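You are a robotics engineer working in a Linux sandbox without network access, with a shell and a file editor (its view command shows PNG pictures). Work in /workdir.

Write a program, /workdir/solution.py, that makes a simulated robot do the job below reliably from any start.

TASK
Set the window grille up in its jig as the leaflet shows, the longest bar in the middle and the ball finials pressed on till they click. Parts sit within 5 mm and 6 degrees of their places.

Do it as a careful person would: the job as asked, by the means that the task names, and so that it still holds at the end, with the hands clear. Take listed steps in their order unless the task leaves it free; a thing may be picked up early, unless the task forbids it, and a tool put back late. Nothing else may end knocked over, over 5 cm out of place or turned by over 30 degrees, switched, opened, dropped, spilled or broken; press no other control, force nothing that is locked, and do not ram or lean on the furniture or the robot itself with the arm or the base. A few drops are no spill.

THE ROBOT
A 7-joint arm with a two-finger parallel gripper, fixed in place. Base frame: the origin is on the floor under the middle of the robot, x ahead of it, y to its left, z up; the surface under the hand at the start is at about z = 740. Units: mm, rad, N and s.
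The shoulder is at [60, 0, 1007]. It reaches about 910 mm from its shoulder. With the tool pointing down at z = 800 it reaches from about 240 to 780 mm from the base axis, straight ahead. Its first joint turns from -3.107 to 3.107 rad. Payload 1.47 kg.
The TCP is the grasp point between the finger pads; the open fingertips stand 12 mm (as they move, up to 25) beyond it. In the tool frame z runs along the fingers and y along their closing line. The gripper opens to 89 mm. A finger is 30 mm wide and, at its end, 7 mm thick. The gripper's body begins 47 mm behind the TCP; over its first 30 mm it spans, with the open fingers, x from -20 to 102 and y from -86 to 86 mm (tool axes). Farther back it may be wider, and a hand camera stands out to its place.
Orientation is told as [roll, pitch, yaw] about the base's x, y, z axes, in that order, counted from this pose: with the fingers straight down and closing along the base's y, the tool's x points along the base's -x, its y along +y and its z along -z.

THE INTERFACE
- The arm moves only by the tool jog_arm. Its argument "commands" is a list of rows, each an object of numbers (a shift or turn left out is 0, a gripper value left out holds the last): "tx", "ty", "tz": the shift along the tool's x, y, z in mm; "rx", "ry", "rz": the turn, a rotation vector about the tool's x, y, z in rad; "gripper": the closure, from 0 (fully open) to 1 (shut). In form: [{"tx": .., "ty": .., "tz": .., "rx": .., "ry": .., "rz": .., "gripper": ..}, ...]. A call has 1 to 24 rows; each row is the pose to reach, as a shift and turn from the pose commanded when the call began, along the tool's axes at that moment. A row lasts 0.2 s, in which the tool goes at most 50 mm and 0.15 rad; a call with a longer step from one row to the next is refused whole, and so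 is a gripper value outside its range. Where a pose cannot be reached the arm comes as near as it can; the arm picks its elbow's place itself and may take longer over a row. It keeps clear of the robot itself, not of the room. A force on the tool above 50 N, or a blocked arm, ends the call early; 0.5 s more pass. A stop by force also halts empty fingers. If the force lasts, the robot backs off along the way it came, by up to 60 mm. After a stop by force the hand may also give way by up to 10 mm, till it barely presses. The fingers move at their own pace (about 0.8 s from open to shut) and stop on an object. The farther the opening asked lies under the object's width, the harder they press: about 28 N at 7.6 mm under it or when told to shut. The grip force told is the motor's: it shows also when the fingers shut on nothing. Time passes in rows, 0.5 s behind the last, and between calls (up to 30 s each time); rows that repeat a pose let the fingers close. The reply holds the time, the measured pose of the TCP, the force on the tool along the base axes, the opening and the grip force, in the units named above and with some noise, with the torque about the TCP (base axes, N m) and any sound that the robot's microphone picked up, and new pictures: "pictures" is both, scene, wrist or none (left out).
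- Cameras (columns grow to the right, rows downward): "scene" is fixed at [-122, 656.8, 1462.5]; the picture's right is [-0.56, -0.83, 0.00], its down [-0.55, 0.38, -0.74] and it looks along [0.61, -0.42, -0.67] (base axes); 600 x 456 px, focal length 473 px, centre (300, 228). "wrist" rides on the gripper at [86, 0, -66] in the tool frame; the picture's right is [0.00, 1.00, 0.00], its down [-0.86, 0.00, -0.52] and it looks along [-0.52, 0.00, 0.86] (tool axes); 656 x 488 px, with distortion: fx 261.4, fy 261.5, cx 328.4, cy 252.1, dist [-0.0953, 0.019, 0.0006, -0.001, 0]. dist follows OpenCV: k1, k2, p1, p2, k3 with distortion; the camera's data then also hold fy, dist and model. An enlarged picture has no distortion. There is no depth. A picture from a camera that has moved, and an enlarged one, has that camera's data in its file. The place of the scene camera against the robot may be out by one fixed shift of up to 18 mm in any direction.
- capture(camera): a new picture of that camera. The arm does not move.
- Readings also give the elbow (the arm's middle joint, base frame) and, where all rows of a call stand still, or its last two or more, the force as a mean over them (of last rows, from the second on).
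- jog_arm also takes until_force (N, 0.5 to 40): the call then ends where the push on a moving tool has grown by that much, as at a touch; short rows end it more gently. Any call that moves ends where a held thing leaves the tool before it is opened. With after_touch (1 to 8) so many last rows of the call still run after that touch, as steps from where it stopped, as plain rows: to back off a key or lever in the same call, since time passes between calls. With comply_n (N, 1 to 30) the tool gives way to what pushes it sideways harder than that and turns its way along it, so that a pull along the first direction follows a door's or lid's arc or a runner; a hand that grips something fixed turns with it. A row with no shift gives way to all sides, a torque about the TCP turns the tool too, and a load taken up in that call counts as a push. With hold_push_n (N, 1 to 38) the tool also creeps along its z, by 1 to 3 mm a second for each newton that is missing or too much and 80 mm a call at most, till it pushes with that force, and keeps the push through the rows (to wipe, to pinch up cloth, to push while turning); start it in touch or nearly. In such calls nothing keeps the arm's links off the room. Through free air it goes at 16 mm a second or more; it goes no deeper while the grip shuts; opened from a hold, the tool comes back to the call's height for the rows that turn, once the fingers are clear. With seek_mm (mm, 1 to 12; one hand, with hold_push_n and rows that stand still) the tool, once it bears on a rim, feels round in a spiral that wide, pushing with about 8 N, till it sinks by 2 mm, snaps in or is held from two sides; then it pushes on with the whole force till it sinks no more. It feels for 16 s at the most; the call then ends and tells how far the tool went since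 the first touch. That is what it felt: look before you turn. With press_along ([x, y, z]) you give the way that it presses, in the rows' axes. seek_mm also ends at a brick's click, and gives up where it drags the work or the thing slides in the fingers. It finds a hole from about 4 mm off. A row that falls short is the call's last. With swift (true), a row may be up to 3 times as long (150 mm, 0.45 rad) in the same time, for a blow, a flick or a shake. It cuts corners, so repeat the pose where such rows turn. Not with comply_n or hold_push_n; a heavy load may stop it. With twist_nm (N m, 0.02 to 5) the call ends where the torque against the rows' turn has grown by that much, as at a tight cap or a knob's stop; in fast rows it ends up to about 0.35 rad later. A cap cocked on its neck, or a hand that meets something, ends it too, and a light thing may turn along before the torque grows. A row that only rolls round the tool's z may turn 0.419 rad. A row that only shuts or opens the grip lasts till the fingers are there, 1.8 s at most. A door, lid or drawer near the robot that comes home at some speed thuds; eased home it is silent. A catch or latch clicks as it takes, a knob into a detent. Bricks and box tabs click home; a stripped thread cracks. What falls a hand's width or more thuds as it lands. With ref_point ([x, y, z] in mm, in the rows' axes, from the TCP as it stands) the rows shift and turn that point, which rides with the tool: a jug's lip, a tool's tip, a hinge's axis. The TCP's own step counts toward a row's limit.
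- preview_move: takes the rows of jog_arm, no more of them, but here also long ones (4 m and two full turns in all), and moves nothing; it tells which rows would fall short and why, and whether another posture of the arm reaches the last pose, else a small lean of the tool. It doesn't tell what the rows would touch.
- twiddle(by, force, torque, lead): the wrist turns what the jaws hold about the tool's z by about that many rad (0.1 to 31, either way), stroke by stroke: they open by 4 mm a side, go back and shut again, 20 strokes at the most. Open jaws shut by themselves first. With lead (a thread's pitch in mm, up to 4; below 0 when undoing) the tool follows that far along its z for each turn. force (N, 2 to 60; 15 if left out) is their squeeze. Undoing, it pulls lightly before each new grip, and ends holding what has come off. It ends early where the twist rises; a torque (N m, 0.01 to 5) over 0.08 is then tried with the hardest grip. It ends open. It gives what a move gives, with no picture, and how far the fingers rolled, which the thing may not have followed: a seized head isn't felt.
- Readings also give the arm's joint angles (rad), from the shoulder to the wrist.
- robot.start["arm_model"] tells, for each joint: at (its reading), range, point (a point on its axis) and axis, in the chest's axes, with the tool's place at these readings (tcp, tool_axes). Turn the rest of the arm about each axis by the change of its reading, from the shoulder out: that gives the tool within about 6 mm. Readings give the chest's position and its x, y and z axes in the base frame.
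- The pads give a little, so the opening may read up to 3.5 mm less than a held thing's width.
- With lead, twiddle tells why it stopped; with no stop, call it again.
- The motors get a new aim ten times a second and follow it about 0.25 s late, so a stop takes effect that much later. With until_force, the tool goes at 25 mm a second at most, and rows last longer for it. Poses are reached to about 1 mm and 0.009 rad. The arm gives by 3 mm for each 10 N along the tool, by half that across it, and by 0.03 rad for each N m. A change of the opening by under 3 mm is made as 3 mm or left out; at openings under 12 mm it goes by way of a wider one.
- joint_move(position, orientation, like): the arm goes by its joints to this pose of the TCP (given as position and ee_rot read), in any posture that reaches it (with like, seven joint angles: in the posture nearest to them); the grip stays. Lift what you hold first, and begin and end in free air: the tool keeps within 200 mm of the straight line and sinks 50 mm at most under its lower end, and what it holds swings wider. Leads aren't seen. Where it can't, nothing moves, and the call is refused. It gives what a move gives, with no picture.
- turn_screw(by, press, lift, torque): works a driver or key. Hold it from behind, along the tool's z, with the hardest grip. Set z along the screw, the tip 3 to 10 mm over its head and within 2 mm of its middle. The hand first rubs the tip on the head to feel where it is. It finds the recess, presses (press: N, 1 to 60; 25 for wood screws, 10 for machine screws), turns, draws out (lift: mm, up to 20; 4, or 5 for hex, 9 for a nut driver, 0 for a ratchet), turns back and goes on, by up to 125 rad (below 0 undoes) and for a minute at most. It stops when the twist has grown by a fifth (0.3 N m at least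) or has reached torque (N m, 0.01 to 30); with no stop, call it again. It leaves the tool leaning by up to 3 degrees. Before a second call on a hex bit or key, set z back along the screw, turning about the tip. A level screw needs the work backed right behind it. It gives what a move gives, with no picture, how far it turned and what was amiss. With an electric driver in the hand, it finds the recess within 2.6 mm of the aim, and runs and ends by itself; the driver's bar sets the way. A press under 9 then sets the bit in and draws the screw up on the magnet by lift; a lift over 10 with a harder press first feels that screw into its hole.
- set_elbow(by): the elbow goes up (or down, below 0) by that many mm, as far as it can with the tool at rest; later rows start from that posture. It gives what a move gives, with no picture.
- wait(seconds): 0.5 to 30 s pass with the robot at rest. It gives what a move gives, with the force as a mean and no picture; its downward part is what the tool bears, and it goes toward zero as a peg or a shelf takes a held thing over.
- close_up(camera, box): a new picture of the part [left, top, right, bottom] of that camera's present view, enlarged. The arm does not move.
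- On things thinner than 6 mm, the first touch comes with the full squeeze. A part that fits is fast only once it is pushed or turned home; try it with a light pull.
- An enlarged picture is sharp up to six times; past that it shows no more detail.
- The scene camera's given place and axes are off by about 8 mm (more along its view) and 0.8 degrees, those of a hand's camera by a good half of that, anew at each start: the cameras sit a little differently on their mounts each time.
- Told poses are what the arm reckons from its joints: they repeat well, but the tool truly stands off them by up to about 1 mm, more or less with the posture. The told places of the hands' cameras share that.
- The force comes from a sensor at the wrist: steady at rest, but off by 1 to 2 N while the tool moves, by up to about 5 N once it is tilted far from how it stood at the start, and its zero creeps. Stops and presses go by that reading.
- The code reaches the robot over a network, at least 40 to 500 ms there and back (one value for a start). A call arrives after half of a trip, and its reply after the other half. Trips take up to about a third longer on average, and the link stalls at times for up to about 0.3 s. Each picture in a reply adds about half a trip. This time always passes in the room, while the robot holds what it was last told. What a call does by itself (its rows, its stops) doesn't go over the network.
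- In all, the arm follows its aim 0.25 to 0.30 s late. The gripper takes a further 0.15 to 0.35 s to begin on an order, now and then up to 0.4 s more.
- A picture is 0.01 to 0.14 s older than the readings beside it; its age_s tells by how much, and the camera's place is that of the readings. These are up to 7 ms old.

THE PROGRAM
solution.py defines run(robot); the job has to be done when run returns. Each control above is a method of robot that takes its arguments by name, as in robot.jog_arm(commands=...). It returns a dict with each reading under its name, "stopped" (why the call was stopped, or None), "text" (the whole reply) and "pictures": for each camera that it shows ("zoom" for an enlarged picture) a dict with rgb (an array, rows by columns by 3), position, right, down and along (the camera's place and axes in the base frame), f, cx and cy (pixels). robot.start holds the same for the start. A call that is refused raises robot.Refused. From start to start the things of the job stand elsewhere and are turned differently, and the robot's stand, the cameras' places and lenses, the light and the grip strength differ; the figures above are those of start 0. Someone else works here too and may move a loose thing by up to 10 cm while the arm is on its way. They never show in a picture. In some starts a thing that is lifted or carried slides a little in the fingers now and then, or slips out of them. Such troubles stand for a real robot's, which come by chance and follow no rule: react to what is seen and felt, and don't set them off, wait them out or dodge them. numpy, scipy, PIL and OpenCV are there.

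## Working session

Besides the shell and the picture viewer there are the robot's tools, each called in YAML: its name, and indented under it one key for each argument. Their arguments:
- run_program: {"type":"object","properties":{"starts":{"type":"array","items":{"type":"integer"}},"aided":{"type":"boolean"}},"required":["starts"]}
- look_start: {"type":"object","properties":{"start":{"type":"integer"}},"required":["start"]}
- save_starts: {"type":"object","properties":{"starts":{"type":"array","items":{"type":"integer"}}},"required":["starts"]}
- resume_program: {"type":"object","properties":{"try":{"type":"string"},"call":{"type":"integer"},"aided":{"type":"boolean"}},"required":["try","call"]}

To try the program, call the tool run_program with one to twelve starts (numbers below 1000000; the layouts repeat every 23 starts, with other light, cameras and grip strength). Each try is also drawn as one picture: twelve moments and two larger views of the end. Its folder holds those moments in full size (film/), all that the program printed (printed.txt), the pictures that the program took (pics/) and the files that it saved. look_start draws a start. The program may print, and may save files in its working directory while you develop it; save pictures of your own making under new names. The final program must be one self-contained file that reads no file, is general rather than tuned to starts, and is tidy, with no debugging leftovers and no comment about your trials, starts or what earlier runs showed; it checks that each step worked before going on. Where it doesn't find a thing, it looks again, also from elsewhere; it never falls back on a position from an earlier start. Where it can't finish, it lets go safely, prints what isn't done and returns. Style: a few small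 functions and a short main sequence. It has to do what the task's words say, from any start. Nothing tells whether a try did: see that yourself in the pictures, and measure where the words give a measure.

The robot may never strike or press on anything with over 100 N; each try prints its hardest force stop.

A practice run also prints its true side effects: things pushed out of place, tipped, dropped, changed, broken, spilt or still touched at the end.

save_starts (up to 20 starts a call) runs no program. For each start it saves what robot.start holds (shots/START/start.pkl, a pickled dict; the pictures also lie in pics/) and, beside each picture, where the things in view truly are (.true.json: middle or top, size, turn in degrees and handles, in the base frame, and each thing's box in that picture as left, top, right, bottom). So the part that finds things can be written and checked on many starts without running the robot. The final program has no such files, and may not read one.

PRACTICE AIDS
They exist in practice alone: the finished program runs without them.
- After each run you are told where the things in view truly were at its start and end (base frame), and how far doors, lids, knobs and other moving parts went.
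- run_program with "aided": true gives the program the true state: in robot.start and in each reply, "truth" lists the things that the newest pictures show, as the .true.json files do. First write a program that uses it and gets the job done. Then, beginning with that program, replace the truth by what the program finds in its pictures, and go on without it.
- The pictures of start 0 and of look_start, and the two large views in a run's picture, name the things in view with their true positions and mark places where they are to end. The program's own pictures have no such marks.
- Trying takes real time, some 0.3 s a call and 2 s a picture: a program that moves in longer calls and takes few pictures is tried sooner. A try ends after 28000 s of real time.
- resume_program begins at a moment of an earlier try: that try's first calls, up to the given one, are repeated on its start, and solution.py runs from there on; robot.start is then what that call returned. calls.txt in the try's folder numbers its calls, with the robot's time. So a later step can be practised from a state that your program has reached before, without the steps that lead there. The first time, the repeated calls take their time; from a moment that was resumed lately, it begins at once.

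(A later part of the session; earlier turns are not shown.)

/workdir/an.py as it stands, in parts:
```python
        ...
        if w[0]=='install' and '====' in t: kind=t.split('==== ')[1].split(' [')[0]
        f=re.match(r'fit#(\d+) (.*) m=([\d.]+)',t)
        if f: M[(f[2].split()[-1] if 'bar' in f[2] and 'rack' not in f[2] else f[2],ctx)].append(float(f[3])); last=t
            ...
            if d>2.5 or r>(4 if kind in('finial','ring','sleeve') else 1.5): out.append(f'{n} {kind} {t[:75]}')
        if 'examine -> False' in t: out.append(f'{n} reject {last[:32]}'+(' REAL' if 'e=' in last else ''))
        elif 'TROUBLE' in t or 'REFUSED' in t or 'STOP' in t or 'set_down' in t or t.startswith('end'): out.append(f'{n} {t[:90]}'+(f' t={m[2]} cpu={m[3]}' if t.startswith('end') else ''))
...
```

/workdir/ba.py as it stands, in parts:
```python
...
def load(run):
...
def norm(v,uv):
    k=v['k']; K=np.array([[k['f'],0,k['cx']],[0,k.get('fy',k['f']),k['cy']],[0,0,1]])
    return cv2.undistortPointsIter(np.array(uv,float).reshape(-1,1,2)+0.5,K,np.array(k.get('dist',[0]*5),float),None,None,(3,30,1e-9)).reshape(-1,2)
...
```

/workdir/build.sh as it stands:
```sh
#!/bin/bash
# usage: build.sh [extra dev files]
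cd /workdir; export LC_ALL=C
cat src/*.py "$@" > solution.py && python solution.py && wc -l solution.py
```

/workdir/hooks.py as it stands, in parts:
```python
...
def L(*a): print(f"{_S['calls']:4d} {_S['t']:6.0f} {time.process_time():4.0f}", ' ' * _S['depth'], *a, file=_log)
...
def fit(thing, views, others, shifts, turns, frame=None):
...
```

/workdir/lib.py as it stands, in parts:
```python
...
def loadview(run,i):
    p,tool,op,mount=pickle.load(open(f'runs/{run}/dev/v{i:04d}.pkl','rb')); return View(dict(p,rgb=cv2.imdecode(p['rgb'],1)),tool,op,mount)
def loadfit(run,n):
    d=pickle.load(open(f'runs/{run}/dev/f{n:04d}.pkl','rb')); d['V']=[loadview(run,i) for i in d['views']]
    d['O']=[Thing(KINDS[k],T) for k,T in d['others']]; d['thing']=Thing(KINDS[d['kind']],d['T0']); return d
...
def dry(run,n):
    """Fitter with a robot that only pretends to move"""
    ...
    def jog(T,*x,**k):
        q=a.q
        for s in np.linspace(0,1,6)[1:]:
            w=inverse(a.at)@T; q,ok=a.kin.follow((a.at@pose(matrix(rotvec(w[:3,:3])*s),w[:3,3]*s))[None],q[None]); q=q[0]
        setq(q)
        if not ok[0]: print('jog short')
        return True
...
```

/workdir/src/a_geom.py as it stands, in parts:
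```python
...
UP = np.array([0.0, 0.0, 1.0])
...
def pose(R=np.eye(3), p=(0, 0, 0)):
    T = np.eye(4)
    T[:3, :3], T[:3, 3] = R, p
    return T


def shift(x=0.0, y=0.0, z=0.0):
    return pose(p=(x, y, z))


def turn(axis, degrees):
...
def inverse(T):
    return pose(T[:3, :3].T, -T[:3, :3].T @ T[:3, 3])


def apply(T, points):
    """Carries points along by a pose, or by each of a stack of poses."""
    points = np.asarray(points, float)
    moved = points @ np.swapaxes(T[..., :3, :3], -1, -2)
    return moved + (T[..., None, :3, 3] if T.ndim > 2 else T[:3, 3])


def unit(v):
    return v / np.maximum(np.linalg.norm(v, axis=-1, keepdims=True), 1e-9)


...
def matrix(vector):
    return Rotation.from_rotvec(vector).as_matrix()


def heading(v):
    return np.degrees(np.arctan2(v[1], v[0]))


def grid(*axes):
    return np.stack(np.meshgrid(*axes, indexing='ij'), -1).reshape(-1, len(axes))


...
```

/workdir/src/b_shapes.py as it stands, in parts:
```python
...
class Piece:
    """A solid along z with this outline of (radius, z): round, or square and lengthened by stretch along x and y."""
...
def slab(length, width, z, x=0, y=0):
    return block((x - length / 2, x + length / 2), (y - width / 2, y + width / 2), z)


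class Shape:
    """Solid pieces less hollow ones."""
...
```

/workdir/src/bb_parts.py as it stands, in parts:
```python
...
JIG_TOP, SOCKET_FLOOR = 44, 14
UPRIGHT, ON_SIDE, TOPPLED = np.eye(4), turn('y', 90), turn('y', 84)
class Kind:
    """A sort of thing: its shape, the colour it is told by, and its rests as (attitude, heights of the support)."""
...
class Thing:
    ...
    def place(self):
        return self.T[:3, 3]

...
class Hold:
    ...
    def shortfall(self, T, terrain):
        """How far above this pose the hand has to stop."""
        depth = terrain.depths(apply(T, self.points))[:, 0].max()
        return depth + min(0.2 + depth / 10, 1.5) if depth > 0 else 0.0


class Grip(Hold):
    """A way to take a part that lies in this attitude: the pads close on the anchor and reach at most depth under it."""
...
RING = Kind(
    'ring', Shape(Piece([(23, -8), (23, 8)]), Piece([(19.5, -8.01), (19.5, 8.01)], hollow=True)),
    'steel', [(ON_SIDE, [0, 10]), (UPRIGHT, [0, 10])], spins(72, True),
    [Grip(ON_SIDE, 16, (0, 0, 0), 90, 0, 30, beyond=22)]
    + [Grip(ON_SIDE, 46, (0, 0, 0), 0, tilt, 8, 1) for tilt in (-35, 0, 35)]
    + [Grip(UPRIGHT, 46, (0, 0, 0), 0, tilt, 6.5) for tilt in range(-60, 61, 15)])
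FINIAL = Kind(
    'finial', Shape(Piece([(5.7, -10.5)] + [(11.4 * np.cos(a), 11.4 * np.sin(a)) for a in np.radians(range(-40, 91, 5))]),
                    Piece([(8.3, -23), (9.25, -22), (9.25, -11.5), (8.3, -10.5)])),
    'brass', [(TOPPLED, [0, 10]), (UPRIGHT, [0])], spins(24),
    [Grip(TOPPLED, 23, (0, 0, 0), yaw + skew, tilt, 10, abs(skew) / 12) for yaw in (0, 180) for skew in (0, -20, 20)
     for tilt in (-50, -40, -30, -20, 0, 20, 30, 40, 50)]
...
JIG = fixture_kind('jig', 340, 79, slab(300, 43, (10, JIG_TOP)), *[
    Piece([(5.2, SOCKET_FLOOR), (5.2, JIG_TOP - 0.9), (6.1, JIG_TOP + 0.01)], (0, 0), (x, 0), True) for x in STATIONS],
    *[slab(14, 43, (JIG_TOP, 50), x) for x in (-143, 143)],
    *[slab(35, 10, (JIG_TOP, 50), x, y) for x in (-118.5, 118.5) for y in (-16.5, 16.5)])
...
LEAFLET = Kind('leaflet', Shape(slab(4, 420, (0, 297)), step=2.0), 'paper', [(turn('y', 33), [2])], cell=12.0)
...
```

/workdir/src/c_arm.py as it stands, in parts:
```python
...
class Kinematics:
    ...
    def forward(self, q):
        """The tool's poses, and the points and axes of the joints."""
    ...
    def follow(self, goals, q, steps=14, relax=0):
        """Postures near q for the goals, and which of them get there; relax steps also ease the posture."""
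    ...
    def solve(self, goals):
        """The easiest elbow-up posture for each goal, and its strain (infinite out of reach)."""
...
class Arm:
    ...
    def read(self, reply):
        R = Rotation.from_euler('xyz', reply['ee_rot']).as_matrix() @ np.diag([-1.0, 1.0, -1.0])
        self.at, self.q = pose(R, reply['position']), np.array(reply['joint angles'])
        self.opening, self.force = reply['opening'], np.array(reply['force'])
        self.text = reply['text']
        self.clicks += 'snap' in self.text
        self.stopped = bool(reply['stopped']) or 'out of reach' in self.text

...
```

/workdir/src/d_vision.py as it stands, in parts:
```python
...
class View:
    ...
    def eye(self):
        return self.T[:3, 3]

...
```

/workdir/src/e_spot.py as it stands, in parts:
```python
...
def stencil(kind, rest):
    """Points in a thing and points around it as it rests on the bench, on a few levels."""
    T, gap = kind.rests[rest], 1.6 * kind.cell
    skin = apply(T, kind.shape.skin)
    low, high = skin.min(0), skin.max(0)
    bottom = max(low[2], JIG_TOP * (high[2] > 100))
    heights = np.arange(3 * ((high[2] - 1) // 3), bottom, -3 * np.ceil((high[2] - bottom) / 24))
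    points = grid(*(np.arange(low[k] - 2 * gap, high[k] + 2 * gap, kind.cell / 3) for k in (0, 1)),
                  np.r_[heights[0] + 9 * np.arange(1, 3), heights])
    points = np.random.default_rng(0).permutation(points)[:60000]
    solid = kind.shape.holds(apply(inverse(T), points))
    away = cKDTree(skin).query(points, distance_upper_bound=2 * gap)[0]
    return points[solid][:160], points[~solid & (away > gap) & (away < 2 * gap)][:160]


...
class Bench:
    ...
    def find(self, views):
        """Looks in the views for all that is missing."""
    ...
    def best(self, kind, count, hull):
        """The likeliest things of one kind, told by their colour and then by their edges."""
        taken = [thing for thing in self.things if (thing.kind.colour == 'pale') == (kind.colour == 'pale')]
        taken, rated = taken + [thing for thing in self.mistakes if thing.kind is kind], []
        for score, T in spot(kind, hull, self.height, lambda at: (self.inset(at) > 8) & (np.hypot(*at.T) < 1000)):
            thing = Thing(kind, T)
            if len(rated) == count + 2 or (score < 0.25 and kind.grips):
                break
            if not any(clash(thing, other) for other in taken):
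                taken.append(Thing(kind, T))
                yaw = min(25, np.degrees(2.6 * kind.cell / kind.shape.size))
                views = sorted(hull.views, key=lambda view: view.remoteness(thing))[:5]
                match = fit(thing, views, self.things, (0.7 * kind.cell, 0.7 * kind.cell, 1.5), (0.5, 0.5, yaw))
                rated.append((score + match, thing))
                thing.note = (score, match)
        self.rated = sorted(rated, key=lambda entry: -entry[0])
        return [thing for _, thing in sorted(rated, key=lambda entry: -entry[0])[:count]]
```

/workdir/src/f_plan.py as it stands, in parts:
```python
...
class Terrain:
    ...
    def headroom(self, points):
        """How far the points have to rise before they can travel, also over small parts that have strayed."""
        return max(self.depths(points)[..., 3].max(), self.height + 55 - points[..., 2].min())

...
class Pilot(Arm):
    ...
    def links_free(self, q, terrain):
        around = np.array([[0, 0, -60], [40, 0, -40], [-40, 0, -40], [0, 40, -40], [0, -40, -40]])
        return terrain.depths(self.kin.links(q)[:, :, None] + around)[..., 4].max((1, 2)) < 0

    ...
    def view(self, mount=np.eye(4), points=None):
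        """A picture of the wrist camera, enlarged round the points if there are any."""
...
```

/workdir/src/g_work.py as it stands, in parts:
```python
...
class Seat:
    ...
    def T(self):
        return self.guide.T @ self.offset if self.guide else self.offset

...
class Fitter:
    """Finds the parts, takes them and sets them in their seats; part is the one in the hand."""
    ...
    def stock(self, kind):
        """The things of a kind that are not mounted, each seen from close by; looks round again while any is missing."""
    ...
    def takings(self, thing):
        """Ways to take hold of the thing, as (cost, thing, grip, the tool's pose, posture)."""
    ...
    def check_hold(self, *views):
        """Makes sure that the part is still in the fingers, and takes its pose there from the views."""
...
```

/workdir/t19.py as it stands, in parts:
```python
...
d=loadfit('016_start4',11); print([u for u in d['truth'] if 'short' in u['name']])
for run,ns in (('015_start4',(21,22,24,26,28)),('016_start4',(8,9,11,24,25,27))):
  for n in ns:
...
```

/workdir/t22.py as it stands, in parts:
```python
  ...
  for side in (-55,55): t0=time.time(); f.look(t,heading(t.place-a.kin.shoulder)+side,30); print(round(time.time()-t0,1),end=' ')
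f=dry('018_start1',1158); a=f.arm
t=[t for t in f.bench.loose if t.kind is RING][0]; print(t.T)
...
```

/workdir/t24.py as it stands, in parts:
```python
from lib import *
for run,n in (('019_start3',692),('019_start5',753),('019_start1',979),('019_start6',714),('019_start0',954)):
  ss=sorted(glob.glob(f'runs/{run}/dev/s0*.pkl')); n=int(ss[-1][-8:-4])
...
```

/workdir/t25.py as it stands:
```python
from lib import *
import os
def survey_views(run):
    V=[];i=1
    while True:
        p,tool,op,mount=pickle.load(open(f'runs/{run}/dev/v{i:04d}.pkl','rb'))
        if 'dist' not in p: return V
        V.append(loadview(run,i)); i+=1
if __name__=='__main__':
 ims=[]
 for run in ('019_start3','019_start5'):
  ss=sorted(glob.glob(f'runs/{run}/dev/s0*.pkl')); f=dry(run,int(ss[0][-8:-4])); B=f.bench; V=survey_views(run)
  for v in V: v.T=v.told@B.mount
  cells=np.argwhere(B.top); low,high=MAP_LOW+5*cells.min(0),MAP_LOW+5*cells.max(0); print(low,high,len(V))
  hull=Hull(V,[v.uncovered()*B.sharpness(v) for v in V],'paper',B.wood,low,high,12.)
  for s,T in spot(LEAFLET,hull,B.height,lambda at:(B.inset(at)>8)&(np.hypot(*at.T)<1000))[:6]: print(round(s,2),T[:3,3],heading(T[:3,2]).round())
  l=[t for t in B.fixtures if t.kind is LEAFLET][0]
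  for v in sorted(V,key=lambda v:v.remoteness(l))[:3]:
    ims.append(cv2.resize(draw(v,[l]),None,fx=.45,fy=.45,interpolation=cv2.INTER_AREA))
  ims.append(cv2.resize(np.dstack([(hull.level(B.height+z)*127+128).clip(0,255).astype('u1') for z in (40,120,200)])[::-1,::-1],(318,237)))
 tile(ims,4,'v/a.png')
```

View /workdir/v/sheet.png

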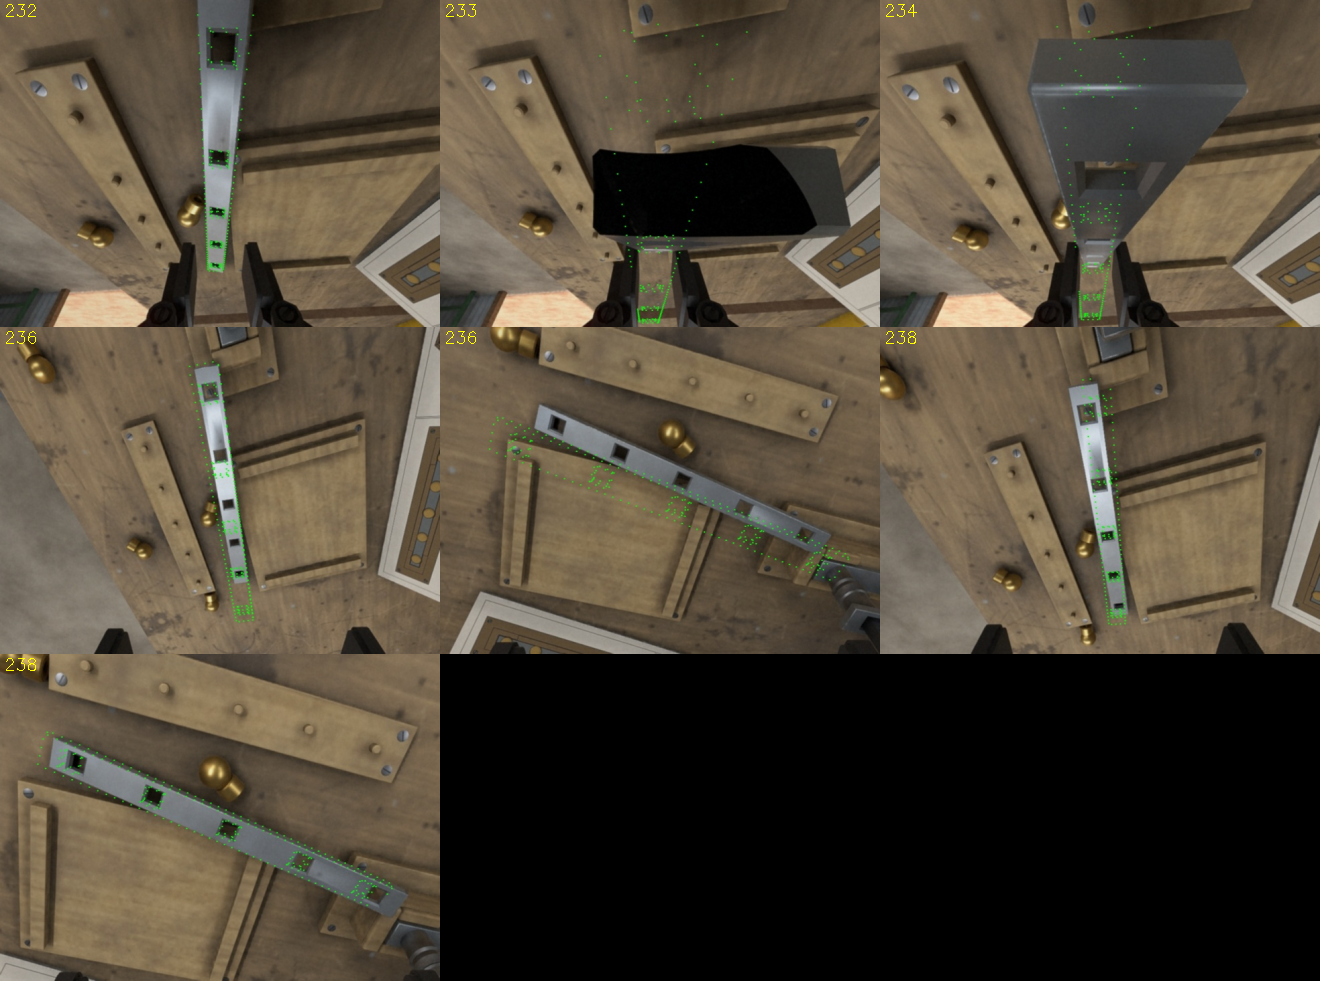

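```bash
cd /workdir && python - <<'EOF'
import re
s=open('src/e_spot.py').read()
s=s.replace('''    T, gap = kind.rests[rest], 1.6 * kind.cell
    skin = apply(T, kind.shape.skin)
''','''    T, gap = kind.rests[rest], 1.6 * kind.cell
    if kind is LEAFLET:
        rises, across = np.arange(0, 200, 18), np.arange(-195, 200, 30)
        front, sides = grid([-10, -18, -26], across, [0]), grid([0], [-240, -225, 225, 240], rises)
        return apply(T, grid([0], across, rises)).round(), np.r_[front, apply(T, sides)].round()
    skin = apply(T, kind.shape.skin)
''')
s=s.replace("(np.hypot(*at.T) < 1000)","(np.hypot(*at.T) < 1100)")
open('src/e_spot.py','w').write(s)
EOF
cat > t26.py <<'EOF'
from t25 import *
for run in ['018_start0','018_start1','018_start3','019_start3','019_start5','019_start6','015_start4']:
  ss=sorted(glob.glob(f'runs/{run}/dev/s0*.pkl')); f=dry(run,int(ss[0][-8:-4])); B=f.bench; V=survey_views(run)
  for v in V: v.T=v.told@B.mount
  B.fixtures=[t for t in B.fixtures if t.kind is not LEAFLET]; B.find(V); print(run,[(np.round(t.note,2),t.place[:2].round(),heading(t.T[:3,2]).round()) for _,t in B.rated])
EOF
OMP_NUM_THREADS=1 python t26.py
cat > x_seek.py <<'EOF'

_offs=iter([(3,0),(0,3),(-2.5,-2),(-3,1),(1,-3),(0,0),(0,0),(0,0)])
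_low=Fitter.lower
def _lower(self,T,engaged):
    arm=self.arm
    if self.part.kind is not FINIAL or T[2,3]<900: return _low(self,T,engaged)
    o=shift(*next(_offs)); bias=inverse(arm.at)@arm.aim
    arm.jog(o@arm.aim,20); arm.jog(o@shift(z=-1.5)@T@bias,15,until_force=5); L('touch',arm.at[2,3]-T[2,3],o[:2,3])
    if arm.at[2,3]-T[2,3]>3:
        t0=_S['t']
        r=arm.robot.jog_arm(commands=[{'tz':0.0}]*4,hold_push_n=10,seek_mm=5,press_along=(-arm.at[2,:3]).tolist()); arm.read(r); arm.aim=arm.at
        L('seek',_S['t']-t0,(arm.at-T)[:3,3],r['text'][:420].replace('\n',' | '))
        self.check_hold(arm.view(self.bench.mount, apply(arm.at, arm.load)))
    return arm.at[2,3]-T[2,3]<3
Fitter.lower=_lower
EOF
echo "019_start1 1310" > resume.txt; echo "dict(survey=0, recover=1)" > dev.cfg; ./build.sh hooks.py x_seek.py
```

```text
018_start0 [(array([0.68, 0.84]), array([833., 207.]), np.float64(36.0)), (array([0.52, 0.42]), array([850., 217.]), np.float64(39.0)), (array([0.49, 0.25]), array([933., 251.]), np.float64(-165.0))]
018_start1 [(array([0.82, 0.85]), array([756., 286.]), np.float64(38.0)), (array([0.56, 0.86]), array([756., 286.]), np.float64(38.0)), (array([0.58, 0.21]), array([794., 520.]), np.float64(-67.0))]
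018_start3 [(array([0.54, 0.84]), array([943., 123.]), np.float64(40.0)), (array([0.35, 0.23]), array([980., 190.]), np.float64(-141.0)), (array([0.36, 0.2 ]), array([983., 337.]), np.float64(-83.0))]
019_start3 [(array([0.54, 0.85]), array([943., 123.]), np.float64(40.0)), (array([0.35, 0.23]), array([981., 188.]), np.float64(-142.0)), (array([0.36, 0.2 ]), array([987., 337.]), np.float64(-83.0))]
019_start5 [(array([0.61, 0.82]), array([909., 142.]), np.float64(42.0)), (array([0.39, 0.26]), array([989., 188.]), np.float64(-141.0)), (array([0.44, 0.18]), array([928., 356.]), np.float64(-68.0))]
019_start6 [(array([0.84, 0.79]), array([ 661., -518.]), np.float64(4.0)), (array([0.52, 0.34]), array([ 883., -590.]), np.float64(-176.0)), (array([0.59, 0.17]), array([ 811., -425.]), np.float64(-139.0))]
015_start4 [(array([0.87, 0.83]), array([ 707., -302.]), np.float64(-7.0)), (array([0.56, 0.26]), array([ 912., -353.]), np.float64(155.0)), (array([0.59, 0.22]), array([ 951., -287.]), np.float64(-169.0))]
1528 solution.py
```

resume_program:
  try: "019_start1"
  call: 1310
  aided: true

```text
start 1: the program ran to its end; ended at 2623 s after 227 calls; force stops 0; side effects: none; picture: runs/020_start1/film.png
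truly, at the start (base frame, mm): punched rail middle [622.0, 156.0, 766.0], turned -45.0 degrees; punched rail middle [661.0, 195.0, 766.0], turned -45.0 degrees; punched rail middle [700.0, 233.0, 766.0], turned -45.0 degrees; short square bar middle [301.0, 625.0, 844.0], turned -45.0 degrees; medium square bar middle [199.0, 727.0, 857.0], turned -45.0 degrees; long square bar middle [165.0, 761.0, 869.0], turned -45.0 degrees; medium square bar middle [233.0, 693.0, 857.0], turned -45.0 degrees; short square bar middle [267.0, 659.0, 844.0], turned -45.0 degrees; knuckled sleeve middle [41.0, 470.0, 770.0], turned -49.0 degrees; knuckled sleeve middle [175.0, 555.0, 770.0], turned -141.0 degrees; knuckled sleeve middle [262.0, 550.0, 770.0], turned 62.0 degrees; scroll ring middle [230.0, 470.0, 763.0], turned 103.0 degrees; scroll ring middle [368.0, 498.0, 763.0], turned -58.0 degrees; scroll ring middle [241.0, 792.0, 748.0], turned -30.0 degrees; scroll ring middle [450.0, 487.0, 763.0], turned -156.0 degrees; ball finial middle [449.0, 395.0, 763.0], turned -66.0 degrees
truly, at the end (base frame, mm): punched rail middle [396.0, 396.0, 788.0], turned 135.0 degrees; punched rail middle [396.0, 396.0, 856.0], turned 135.0 degrees; punched rail middle [397.0, 396.0, 910.0], turned 134.0 degrees; short square bar middle [478.0, 314.0, 845.0], turned -135.0 degrees; medium square bar middle [355.0, 437.0, 857.0], turned -135.0 degrees; long square bar middle [396.0, 396.0, 870.0], turned -45.0 degrees; medium square bar middle [437.0, 355.0, 857.0], turned 135.0 degrees; short square bar middle [314.0, 478.0, 845.0], turned 45.0 degrees; knuckled sleeve middle [478.0, 314.0, 822.0], turned -176.0 degrees; knuckled sleeve middle [314.0, 478.0, 822.0], turned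 -141.0 degrees; knuckled sleeve middle [396.0, 396.0, 822.0], turned 149.0 degrees; scroll ring middle [458.0, 335.0, 883.0], turned -46.0 degrees; scroll ring middle [416.0, 375.0, 883.0], turned -43.0 degrees; scroll ring middle [335.0, 458.0, 883.0], turned -44.0 degrees; scroll ring middle [376.0, 417.0, 883.0], turned -46.0 degrees; ball finial middle [449.0, 395.0, 763.0], turned -66.0 degrees
Trying again: no finial can be taken hold of.
Trying again: no finial can be taken hold of.
```

```bash
cd /workdir && grep -A2 "touch\|seek\|press ->\|sits ->" runs/020_start1/dev/log.txt | grep -v "^--\|install\|plans" | cut -c1-520 | head -50
```

```text
1335   2258    7    touch 9.525997481628337 [3. 0.]
1336   2273    7      ~ jog_arm row 4: it sank and bears z 953.7 F [0.4, 0.4, 0.8] op 22.0
1336   2273    7    seek 15.099999999999909 [-2.3  2.6 -0.6] t: 2273.4 | position: [488.6, 301.4, 953.7] | ee_rot: [0.033, -1.133, 2.246] | force: [0.4, 0.4, 0.8] | mean force: [0.52, 0.17, 6.62] | moment: [0.01, 0.07, 0.08] | opening: 22.0 | gripper_force: 27.6 | joint angles: [0.154, 0.562, 0.077, 1.592, 0.902, 1.679, 0.866] | elbow: [257.1, 35.0, 1227.1] | joints allow a turn about the tool's z of: [2.269, -4.014] | the tool went since the first touch: [-5.7, 2.6, -10.1] | chest position: [0.1, -0
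1338   2275    7    hold#6 m=59/61/62 d=[ 0.1  0.2 -0.3] r=[-0.7 -0.3 -0.6] op=22.0 
1343   2281    7       ~ jog_arm None heard: snap z 952.0 F [0.2, -1.1, 20.0] op 22.0
1344   2283    7    press -> True
1347   2287    7   sits 
1352   2294    8    fit#7 finial m=0.56 d=[-0.6  1.6 -0.7] r=[ 1.8 -1.8 -0. ] 
1352   2294    8   sits -> True
1380   2337   11    touch 9.32081563337556 [0. 3.]
1381   2355   12      ~ jog_arm row 4: it sank and bears z 954.5 F [-1.1, 0.5, 2.4] op 22.0
1381   2355   12    seek 18.0 [ 4.4 -1.6 -0.7] t: 2354.6 | position: [301.3, 487.2, 954.5] | ee_rot: [0.065, -1.115, -0.598] | force: [-1.1, 0.5, 2.4] | mean force: [-1.0, 0.31, 7.62] | moment: [0.04, 0.01, 0.05] | opening: 22.0 | gripper_force: 28.0 | joint angles: [1.492, 0.592, 0.01, 1.532, -0.951, 1.679, -0.841] | elbow: [76.0, 206.0, 1221.0] | joints allow a turn about the tool's z of: [4.014, -2.269] | the tool went since the first touch: [4.5, -4.7, -9.8] | chest position: [0.1, 
1383   2356   12    hold#14 m=61/61/62 d=[-0.3 -0.1 -0.3] r=[ 0.5 -2.  -0.8] op=22.0 
1389   2364   12       ~ jog_arm None heard: snap z 952.4 F [-2.0, -1.0, 23.7] op 22.0
1390   2365   12    press -> True
1393   2369   12   sits 
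1400   2380   13    fit#15 finial m=0.63 d=[ 2.6 -0.5 -1. ] r=[2.1 0.1 0. ] 
1400   2380   13   sits -> True
1427   2424   16    touch -1.0871350854946513 [-2.5 -2. ]
1433   2431   16       ~ jog_arm None heard: snap z 982.0 F [-0.1, 0.9, 19.2] op 21.7
1434   2432   16    press -> True
1437   2436   16   sits 
1442   2444   16    fit#22 finial m=0.58 d=[-0.7  0.9 -1.1] r=[ 1.6 -1.6 -0. ] 
1442   2444   16   sits -> True
1516   2574   32    touch 9.143859254233462 [-3.  1.]
1517   2586   32      ~ jog_arm row 4: it sank and bears z 981.3 F [-0.9, 0.3, 1.9] op 21.7
1517   2586   32    seek 11.599999999999909 [ 2.3 -2.3 -1.2] t: 2585.9 | position: [348.1, 450.7, 981.3] | ee_rot: [-0.181, -0.946, -0.826] | force: [-0.9, 0.3, 1.9] | mean force: [-0.94, 0.45, 7.62] | moment: [0.06, 0.02, 0.07] | opening: 21.7 | gripper_force: 28.1 | joint angles: [1.33, 0.768, -0.037, 1.073, -0.665, 1.979, -0.979] | elbow: [118.9, 233.9, 1181.1] | joints allow a turn about the tool's z of: [4.887, -2.094] | the tool went since the first touch: [5.6, -2.4, -10.1] | chest position: [
1519   2587   32    hold#46 m=63/65/65 d=[-0.2  0.  -0.6] r=[-0.3 -1.6  1.9] op=21.7 
1524   2594   32       ~ jog_arm None heard: snap z 978.8 F [-1.9, -0.4, 21.2] op 22.0
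1525   2595   32    press -> True
1528   2599   32   sits 
1535   2610   33    fit#47 finial m=0.60 d=[ 0.1  0.4 -1.2] r=[ 2.  -0.6 -0. ] 
1535   2610   33   sits -> True
```

```bash
cd /workdir && cat > t27.py <<'EOF'
from lib import *
import re
def holds(kind):
  for run in ('019_start1','019_start6','020_start1','019_start0'):
    prev=None;ctx=''
    for l in open(f'runs/{run}/dev/log.txt'):
        if ' take ' in l and '->' not in l: ctx='take'
        m=re.search(r'hold#(\d+)',l)
        if m:
            d=pickle.load(open(f'runs/{run}/dev/f{int(m[1]):04d}.pkl','rb'))
            if d['kind']==kind:
                if ctx=='take': prev=inverse(d['at'])@d['T0']; k=0
                if k<2 and prev is not None: yield run,int(m[1]),k,prev,d
                k+=1
            ctx=''
def fin(R,rc,L=23): return Shape(Piece([(5.7, -10.5)] + [(R * np.cos(a), R * np.sin(a)) for a in np.radians(range(-40, 91, 5))]),Piece([(rc-.95, -L), (rc, 1-L), (rc, -11.5), (rc-.95, -10.5)]))
H=[(r,n,k,p,d,loadview(r,d['views'][-1])) for r,n,k,p,d in holds('finial')]
cam=np.array([86,0,-66.])
for R,rc,Ln in ((11.4,9.25,23),(11.15,9.05,22.6),(11,9,22.5),(11,9,23),(11.,9.25,23)):
  FINIAL.shape=fin(R,rc,Ln); out=[]
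  for r,n,k,p,d,v in H:
    t=Thing(FINIAL,d['at']@p)
    for _ in range(2): m=fit(t,[v],[],(3,1,3),(4,4,4),d['at']@shift(z=10))
    h=inverse(d['at'])@t.T; out.append((k,m,(h-p)[:3,3]@unit(p[:3,3]-cam)))
  out=np.array(out); print(R,rc,Ln,[(np.median(out[out[:,0]==k,1]).round(3),np.percentile(out[out[:,0]==k,2],[15,50,85]).round(1)) for k in (0,1)])
print([u['size'] for u in pickle.load(open('runs/019_start1/dev/start.pkl','rb'))['truth'] if 'finial' in u['name']])
EOF
OMP_NUM_THREADS=1 python t27.py
```

```text
11.4 9.25 23 [(np.float64(0.639), array([0. , 0.8, 1.6])), (np.float64(0.599), array([-0.1,  0.8,  1.2]))]
11.15 9.05 22.6 [(np.float64(0.673), array([-2.6, -1.7, -1.2])), (np.float64(0.626), array([-2.6, -2. , -1.4]))]
11 9 22.5 [(np.float64(0.663), array([-3.5, -2.7, -2.2])), (np.float64(0.607), array([-3.5, -2.9, -2.4]))]
11 9 23 [(np.float64(0.619), array([-2.1, -1.5, -0.4])), (np.float64(0.561), array([-2.6, -1.9, -1.3]))]
11.0 9.25 23 [(np.float64(0.556), array([-1.3, -0.8,  0.5])), (np.float64(0.541), array([-2.4, -1.6, -0.5]))]
[[23.0, 23.0, 34.0]]
```

```bash
cd /workdir && python - <<'EOF'
s=open('src/bb_parts.py').read()
s=s.replace("(11.4 * np.cos(a), 11.4 * np.sin(a))","(11.3 * np.cos(a), 11.3 * np.sin(a))").replace("Piece([(8.3, -23), (9.25, -22), (9.25, -11.5), (8.3, -10.5)])","Piece([(8.2, -22.8), (9.15, -21.8), (9.15, -11.5), (8.2, -10.5)])")
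open('src/bb_parts.py','w').write(s)
EOF
cat > t28.py <<'EOF'
from lib import *
import re
def examines(runs):
  for run in runs:
    prev=''
    for l in open(f'runs/{run}/dev/log.txt'):
        if 'examine ->' in l:
            n=int(re.search(r'fit#(\d+)',prev)[1]); d=loadfit(run,n)
            if d['thing'].kind.grips: yield run,n,d
        if 'fit#' in l: prev=l
def sunk(thing,others,height):
    points=thing.points+1.2*UP
    inside=points[:,2]<height
    for o in others:
        if o.kind.colour=='pale': inside|=o.shape.holds(apply(inverse(o.T),points))
    return inside.mean()
def search(thing,views,others,height,rounds=20,seed=0):
    luck,shape=np.random.default_rng(seed),thing.shape
    centre=shift(*(shape.low+shape.high)/2)
    levers=np.linalg.norm((shape.high-shape.low)*(1-np.eye(3)),axis=1)/2
    turns=np.minimum(10/levers,0.35)
    best=fit(thing,views,others,(.3,.3,.3),np.degrees(turns)/30,thing.T@centre)-sunk(thing,others,height)+0.02; m0=best-.02
    for k in range(rounds):
        wild=(1.6,.8,.4)[k%3]
        guess=Thing(thing.kind,thing.T@centre@pose(matrix(luck.normal(0,wild*turns)),luck.normal(0,3*wild,3))@inverse(centre))
        fit(guess,views,others,(3,3,3),np.degrees(turns)/2,guess.T@centre)
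        m=fit(guess,views,others,(1,1,1),np.degrees(turns)/6,guess.T@centre)-sunk(guess,others,height)
        if m>best: best,thing.T=m,guess.T
    return m0,best
def tr(d,t):
    c=[(np.subtract(t.middle,u['centre']),u.get('tilt',0)) for u in d['truth'] or [] if t.kind.name.replace(' bar','') in u['name']]
    c=min(c,key=lambda x:np.linalg.norm(x[0])) if c else None
    return (c[0].round(1),c[1]) if c and np.linalg.norm(c[0])<60 else None
if __name__=='__main__':
  for run,n,d in examines(sys.argv[1:]):
    t=d['thing']; t.T=d['T']; e0=tr(d,t); T0=t.T; t0=time.process_time(); H=pickle.load(open(sorted(glob.glob(f'runs/{run}/dev/s0*.pkl'))[0],'rb'))['height']
    m0,m=search(t,d['V'],d['O'],H)
    print(run[-1],n,t.kind.name,f'{m0:.2f}>{m:.2f}',e0,*(['->',tr(d,t),round(np.degrees(np.arccos(t.T[2,2])))] if m>m0+.0201 else []),f'{time.process_time()-t0:.0f}s',flush=True)
EOF
export OMP_NUM_THREADS=1; (python t28.py 019_start0 > /tmp/a.txt &  python t28.py 019_start1 > /tmp/b.txt; wait); cat /tmp/a.txt /tmp/b.txt | sed 's/array//g; s/  */ /g'
```

```text
0 7 long bar 0.54>0.56 (([-1.4, 1.1, -0.2]), 0) 4s
0 14 medium bar 0.55>0.57 (([-1.4, 0.3, -0.5]), 0) 4s
0 21 medium bar 0.49>0.51 (([-1.1, 0.3, -0.5]), 0) 4s
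0 28 short bar 0.47>0.49 (([-1.2, 0.2, 0.1]), 0) 4s
0 35 short bar 0.48>0.50 (([-1.2, 0.2, 0. ]), 0) 3s
0 48 finial 0.52>0.54 None 3s
0 61 finial 0.40>0.42 None 3s
0 74 finial 0.45>0.47 (([-0. , 0.7, -0.2]), 84) 3s
0 87 finial 0.42>0.44 None -> None 85 3s
0 100 finial 0.43>0.46 None -> None 84 3s
0 102 rail 0.49>0.52 (([-0.1, 0.8, -0.7]), 0) -> (([-0.7, 0.4, 0.2]), 0) 7 7s
0 104 rail 0.55>0.57 (([-0.4, 0.6, -0.9]), 0) 7s
0 106 rail 0.59>0.61 (([ 0.3, 0.9, -1.2]), 0) 7s
0 108 ring 0.51>0.53 (([-0.2, -0. , -0.3]), 0) 4s
0 110 ring 0.44>0.46 (([-1.1, 0.3, -0.6]), 0) 3s
0 112 ring 0.44>0.46 (([-1. , 0.7, 0. ]), 0) 3s
0 114 ring 0.50>0.52 (([-0.7, 0.3, -0.7]), 0) 3s
0 116 sleeve 0.46>0.48 (([-0.4, 0.1, -0.4]), 0) 3s
0 118 sleeve 0.41>0.43 (([-1. , 0.6, -0.2]), 0) 3s
0 120 sleeve 0.43>0.45 (([-0.6, 0.3, -0. ]), 0) 3s
0 134 rail 0.50>0.60 (([-1.8, -0.3, 0.8]), 164) -> (([-0.2, 0.8, -0.6]), 164) 20 7s
0 236 rail 0.23>0.28 (([ 3.2, -3.5, 58.4]), 169) -> (([ 5.3, -2.7, 45.4]), 169) 118 6s
0 238 rail 0.25>0.54 (([ 0.6, 3.5, -6. ]), 169) -> (([-0.3, 1.2, -0.6]), 169) 11 6s
0 240 rail 0.13>0.57 (([ 11.2, -1.6, -23.2]), 169) -> (([-0.2, 0.9, -0.8]), 169) 11 7s
0 242 rail 0.28>0.53 (([-4.1, 5.9, 0. ]), 169) -> (([-0. , 1. , -0.9]), 169) 11 7s
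0 244 rail 0.24>0.56 (([ 2.7, 3.9, -12.2]), 169) -> (([-0.2, 1.2, -1. ]), 169) 11 7s
0 246 rail 0.23>0.57 (([-5.3, 9.8, -1.9]), 169) -> (([-0.2, 1.3, -0.7]), 169) 11 7s
0 248 rail 0.29>0.57 (([ 3.7, -4.3, -13.2]), 169) -> (([-0.2, 1.3, -0.9]), 169) 11 8s
1 7 long bar 0.60>0.62 (([ 0.7, -0.5, -0. ]), 0) 4s
1 14 medium bar 0.60>0.62 (([ 0.3, -0.3, -0.3]), 0) 4s
1 21 medium bar 0.56>0.58 (([ 0.2, -0.5, -0.1]), 0) 4s
1 28 short bar 0.50>0.52 (([ 0.1, -0.2, 0.1]), 0) 4s
1 35 short bar 0.40>0.44 (([-0.1, -0.2, 0.1]), 0) -> (([-0.3, -0.3, 0.1]), 0) 1 4s
1 48 finial 0.49>0.51 None 3s
1 61 finial 0.50>0.53 None -> None 84 3s
1 74 finial 0.49>0.51 None 3s
1 87 finial 0.48>0.50 None 3s
1 100 finial 0.49>0.51 (([ 0.6, -0.5, -1.5]), 84) 5s
1 102 rail 0.63>0.65 (([ 0.2, -1.2, -0.8]), 0) 7s
1 104 rail 0.55>0.57 (([ 0.5, -1. , -0.8]), 0) 7s
1 106 rail 0.52>0.54 (([ 0.3, -0.2, -0.8]), 0) 7s
1 108 ring 0.52>0.54 (([ 0. , -1.2, -0.2]), 90) 4s
1 110 ring 0.53>0.55 (([-0. , -1. , -1.3]), 0) 3s
1 112 ring 0.54>0.56 (([ 0.7, -0.9, -0.8]), 0) 3s
1 114 ring 0.59>0.61 (([-0.2, -0.2, -0.1]), 142) 4s
1 116 sleeve 0.47>0.49 (([ 0.7, -0.2, -0.7]), 0) 3s
1 118 sleeve 0.44>0.46 (([ 0.3, -0.7, -0.6]), 0) 3s
1 120 sleeve 0.44>0.46 (([-0. , -0.3, -0.5]), 0) 4s
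1 202 ring 0.68>0.70 (([ 0.8, -0.4, -1.1]), 90) 4s
1 222 ring 0.55>0.57 (([ 0.7, 0.1, -0.8]), 151) 3s
1 235 ring 0.56>0.58 (([ 0.2, -0.3, -0.5]), 166) 3s
1 238 ring 0.68>0.70 (([ 0. , -1. , -0.9]), 90) 4s
1 244 ring 0.59>0.61 (([ 0.1, -0.2, -0.5]), 16) 3s
1 248 ring 0.53>0.55 (([ 0.7, -1. , -1. ]), 34) 4s
1 296 finial 0.51>0.53 None 3s
1 340 finial 0.42>0.46 None -> None 84 3s
1 366 finial 0.39>0.50 (([ 1.8, -1.4, -3.9]), 84) -> (([ 0.7, -0.8, -0.8]), 84) 82 4s
```

```bash
cd /workdir && cat > t29.py <<'EOF'
from t25 import *
G=Kind('grille',Shape(slab(270,26,(JIG_TOP,245))),'none',[])
for run in sys.argv[1:]:
  ss=sorted(glob.glob(f'runs/{run}/dev/s0*.pkl')); f=dry(run,int(ss[0][-8:-4])); B=f.bench; V=survey_views(run)
  for v in V: v.T=v.told@B.mount
  B.fixtures=[t for t in B.fixtures if t.kind is not LEAFLET]; B.find(V)
  j=f.stock(JIG)[0]; out=[]
  for t in B.loose:
    if t.kind.colour=='black': continue
    a=f.takings(t); B.fixtures.append(Thing(G,j.T)); b=f.takings(t); B.fixtures.pop()
    c=lambda w:f"{min([x[0] for x in w],default=99):.1f}({len(w)})"
    out.append(f"{t.kind.name[:3]}@{np.linalg.norm((t.middle-f.arm.kin.shoulder)[:2]):.0f} {c(a)}>{c(b)}")
  print(run,' '.join(out),flush=True)
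EOF
export OMP_NUM_THREADS=1; (python t29.py 019_start3 019_start5 019_start0 > /tmp/a.txt &  python t29.py 019_start1 019_start6 015_start4 > /tmp/b.txt; wait); cat /tmp/a.txt /tmp/b.txt
```

```text
019_start3 fin@439 0.1(108)>0.6(95) fin@675 0.8(93)>0.8(93) fin@526 1.1(69)>1.1(66) fin@564 4.2(86)>4.2(85) fin@552 0.3(38)>0.3(38) rai@704 0.4(233)>0.4(194) rai@744 0.9(157)>0.9(56) rai@787 1.9(50)>99.0(0) rin@563 0.0(52)>0.0(52) rin@366 0.0(29)>0.0(29) rin@412 0.1(52)>0.1(48) rin@345 0.0(64)>0.0(58) sle@706 0.1(67)>0.2(3) sle@386 0.0(159)>0.0(158) sle@466 0.1(144)>0.3(59)
019_start5 fin@599 0.2(69)>99.0(0) fin@460 0.5(129)>0.5(129) fin@717 0.1(39)>0.1(39) fin@631 1.0(34)>1.0(33) fin@562 4.2(87)>4.2(86) rai@670 0.2(289)>0.2(252) rai@713 0.4(223)>0.4(147) rai@758 1.2(103)>99.0(0) rin@547 0.2(31)>0.2(26) rin@451 0.0(60)>0.1(37) rin@582 0.0(31)>0.0(31) rin@525 0.0(54)>0.0(54) sle@443 0.0(153)>0.0(150) sle@552 0.1(119)>0.1(113) sle@557 0.0(106)>0.0(94)
019_start0 fin@713 0.4(23)>0.4(23) fin@578 0.5(115)>0.5(109) fin@357 0.1(108)>0.1(103) fin@411 0.0(126)>0.0(118) fin@632 1.4(38)>1.4(33) rai@704 0.4(233)>0.4(197) rai@743 0.9(155)>0.9(63) rai@787 1.9(50)>99.0(0) rin@586 0.0(46)>0.0(46) rin@717 0.1(11)>0.1(5) rin@435 0.1(55)>0.1(41) rin@321 0.0(45)>0.0(45) sle@441 0.0(158)>0.0(117) sle@619 0.0(109)>0.1(13) sle@657 2.4(8)>2.5(1)
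019_start1 fin@411 1.0(101)>1.0(94) fin@463 0.7(120)>0.7(120) fin@563 3.7(5)>3.7(5) fin@397 1.1(40)>1.1(35) fin@554 2.8(4)>99.0(0) rai@632 0.3(404)>0.3(367) rai@583 0.3(440)>0.3(401) rai@681 0.2(299)>0.2(244) rin@811 99.0(0)>99.0(0) rin@623 0.0(41)>0.0(4) rin@499 0.1(56)>0.3(42) rin@585 1.2(16)>99.0(0) sle@470 0.0(163)>0.0(159) sle@566 0.0(125)>0.0(109) sle@586 0.1(111)>0.1(60)
019_start6 fin@388 0.4(57)>1.5(14) fin@464 1.8(19)>1.9(17) fin@513 0.6(123)>0.6(123) fin@545 1.4(47)>1.4(44) fin@545 0.0(120)>0.0(120) rai@654 0.3(309)>0.3(231) rai@613 0.1(359)>0.1(323) rai@694 0.3(251)>0.3(134) rin@322 0.8(84)>1.2(17) rin@267 0.3(13)>0.3(13) rin@352 0.0(33)>0.0(29) rin@277 0.2(34)>0.2(30) sle@568 0.0(111)>0.0(70) sle@561 0.0(132)>0.0(60) sle@328 0.1(121)>0.3(66)
015_start4 fin@525 1.0(31)>1.0(31) fin@632 0.2(107)>1.1(16) fin@530 0.7(43)>0.7(43) fin@464 0.1(85)>0.1(84) fin@522 0.3(98)>0.3(98) rai@663 0.4(305)>0.4(243) rai@698 0.5(245)>0.5(140) rai@616 0.1(372)>0.1(335) rin@491 0.2(29)>0.7(9) rin@545 0.6(13)>0.6(8) rin@373 0.1(46)>0.1(26) rin@410 0.0(45)>0.0(45) sle@355 0.0(136)>0.0(84) sle@683 0.0(77)>0.0(48) sle@541 0.0(115)>0.1(33)
```

```bash
cd /workdir && cat > t30.py <<'EOF'
from lib import *
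f=dry('019_start1',979); k=f.arm.kin
for q4 in (0,.1,.2,.3,.4,.5,.6,.75,.9):
    T,p,a=k.forward(np.array([[0,0,0,q4,0,0,0.]])); print(q4,np.linalg.norm(p[0,5]-p[0,1]).round(1),end='; ')
print(k.points-k.shoulder,k.at)
t=[t for t in f.bench.loose if t.kind is RING and t.T[2,2]**2>.9]
t=max(t,key=lambda t:t.place[1]); print(t.place)
terrain=f.bench.terrain(without=[t]); out=heading(t.place-k.shoulder)
for dy in (-40,-20,0,20,40):
  s=''
  for sg in (1,-1):
    for tilt in range(15,61,15):
        g=Grip(UPRIGHT,46,(0,0,0),0 if sg>0 else 180,sg*tilt,6.5); T=shift(*t.place)@turn('z',out+dy)@inverse(g.held)
        q,c=k.solve(T[None]); pts=apply(T,g.points); drop=g.shortfall(T,terrain)
        H=T.copy(); H[2,3]+=max(60,terrain.headroom(pts)+12); _,ok=k.follow(H[None],q)
        s+=f" {sg*tilt}:"+('K' if not np.isfinite(c[0]) else '')+('D' if drop>3 else '')+('A' if not ok[0] else '')+('L' if not f.arm.links_free(q,terrain)[0] else '')
  print(dy,s)
print([ (g.attitude[2,2],g.width,round(np.degrees(np.arcsin((g.attitude@inverse(g.held))[2,0])))) for g in RING.grips])
EOF
OMP_NUM_THREADS=1 python t30.py; cat > t31.py <<'EOF'
import json,glob,numpy as np
for s in range(12):
    for f in glob.glob(f'/workdir/shots/{s}/pics/*scene*.true.json'):
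        T=json.load(open(f)); T=T if isinstance(T,list) else T.get('things',T)
        print(s,[(u['name'].split()[-1][:3],round(np.hypot(u['centre'][0]-60,u['centre'][1]))) for u in T if np.hypot(u['centre'][0]-60,u['centre'][1])>720 or np.hypot(u['centre'][0]-60,u['centre'][1])<290])
EOF
python t31.py
```

```text
0 636.1; 0.1 641.7; 0.2 645.7; 0.3 648.1; 0.4 648.9; 0.5 648.1; 0.6 645.7; 0.75 639.0; 0.9 628.8; [[  0.    0.    0. ]
 [  0.    0.    0. ]
 [ -5.8 -13.6 292.6]
 [ 13.1  35.3 295.3]
 [140.  362.6 305.7]
 [140.  362.6 305.7]
 [167.4 433.5 208.7]] [ 1.16 -0.05  0.04  1.81  0.    1.38 -1.94]
[241.03 790.83 747.84]
-40  15:KA 30:KA 45: 60:D -15:KA -30:KDA -45:D -60:D
-20  15:KA 30: 45: 60:D -15:KA -30:D -45:D -60:D
0  15:KA 30: 45:D 60:D -15:KA -30:D -45:D -60:KDL
20  15:KA 30:D 45:D 60:DL -15:KA -30:D -45:D -60:D
40  15:KA 30:KDA 45:D 60:DL -15:KA -30:KDA -45:D -60:DL
[(np.float64(6.123233995736766e-17), 16, 0), (np.float64(6.123233995736766e-17), 46, -35), (np.float64(6.123233995736766e-17), 46, 0), (np.float64(6.123233995736766e-17), 46, 35), (np.float64(1.0), 46, -60), (np.float64(1.0), 46, -45), (np.float64(1.0), 46, -30), (np.float64(1.0), 46, -15), (np.float64(1.0), 46, 0), (np.float64(1.0), 46, 15), (np.float64(1.0), 46, 30), (np.float64(1.0), 46, 45), (np.float64(1.0), 46, 60)]
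0 [('rai', 743), ('rai', 786)]
1 [('bar', 740), ('bar', 768), ('rin', 812)]
2 [('sle', 279), ('rin', 278), ('fin', 272)]
3 [('rai', 744), ('rai', 786)]
4 []
5 [('rai', 759)]
6 [('rin', 277), ('rin', 266)]
7 [('bar', 740)]
8 [('bar', 740), ('sle', 736), ('rin', 747)]
9 [('rin', 266)]
10 [('rai', 730), ('rin', 286)]
11 [('rai', 748), ('rin', 723)]
```

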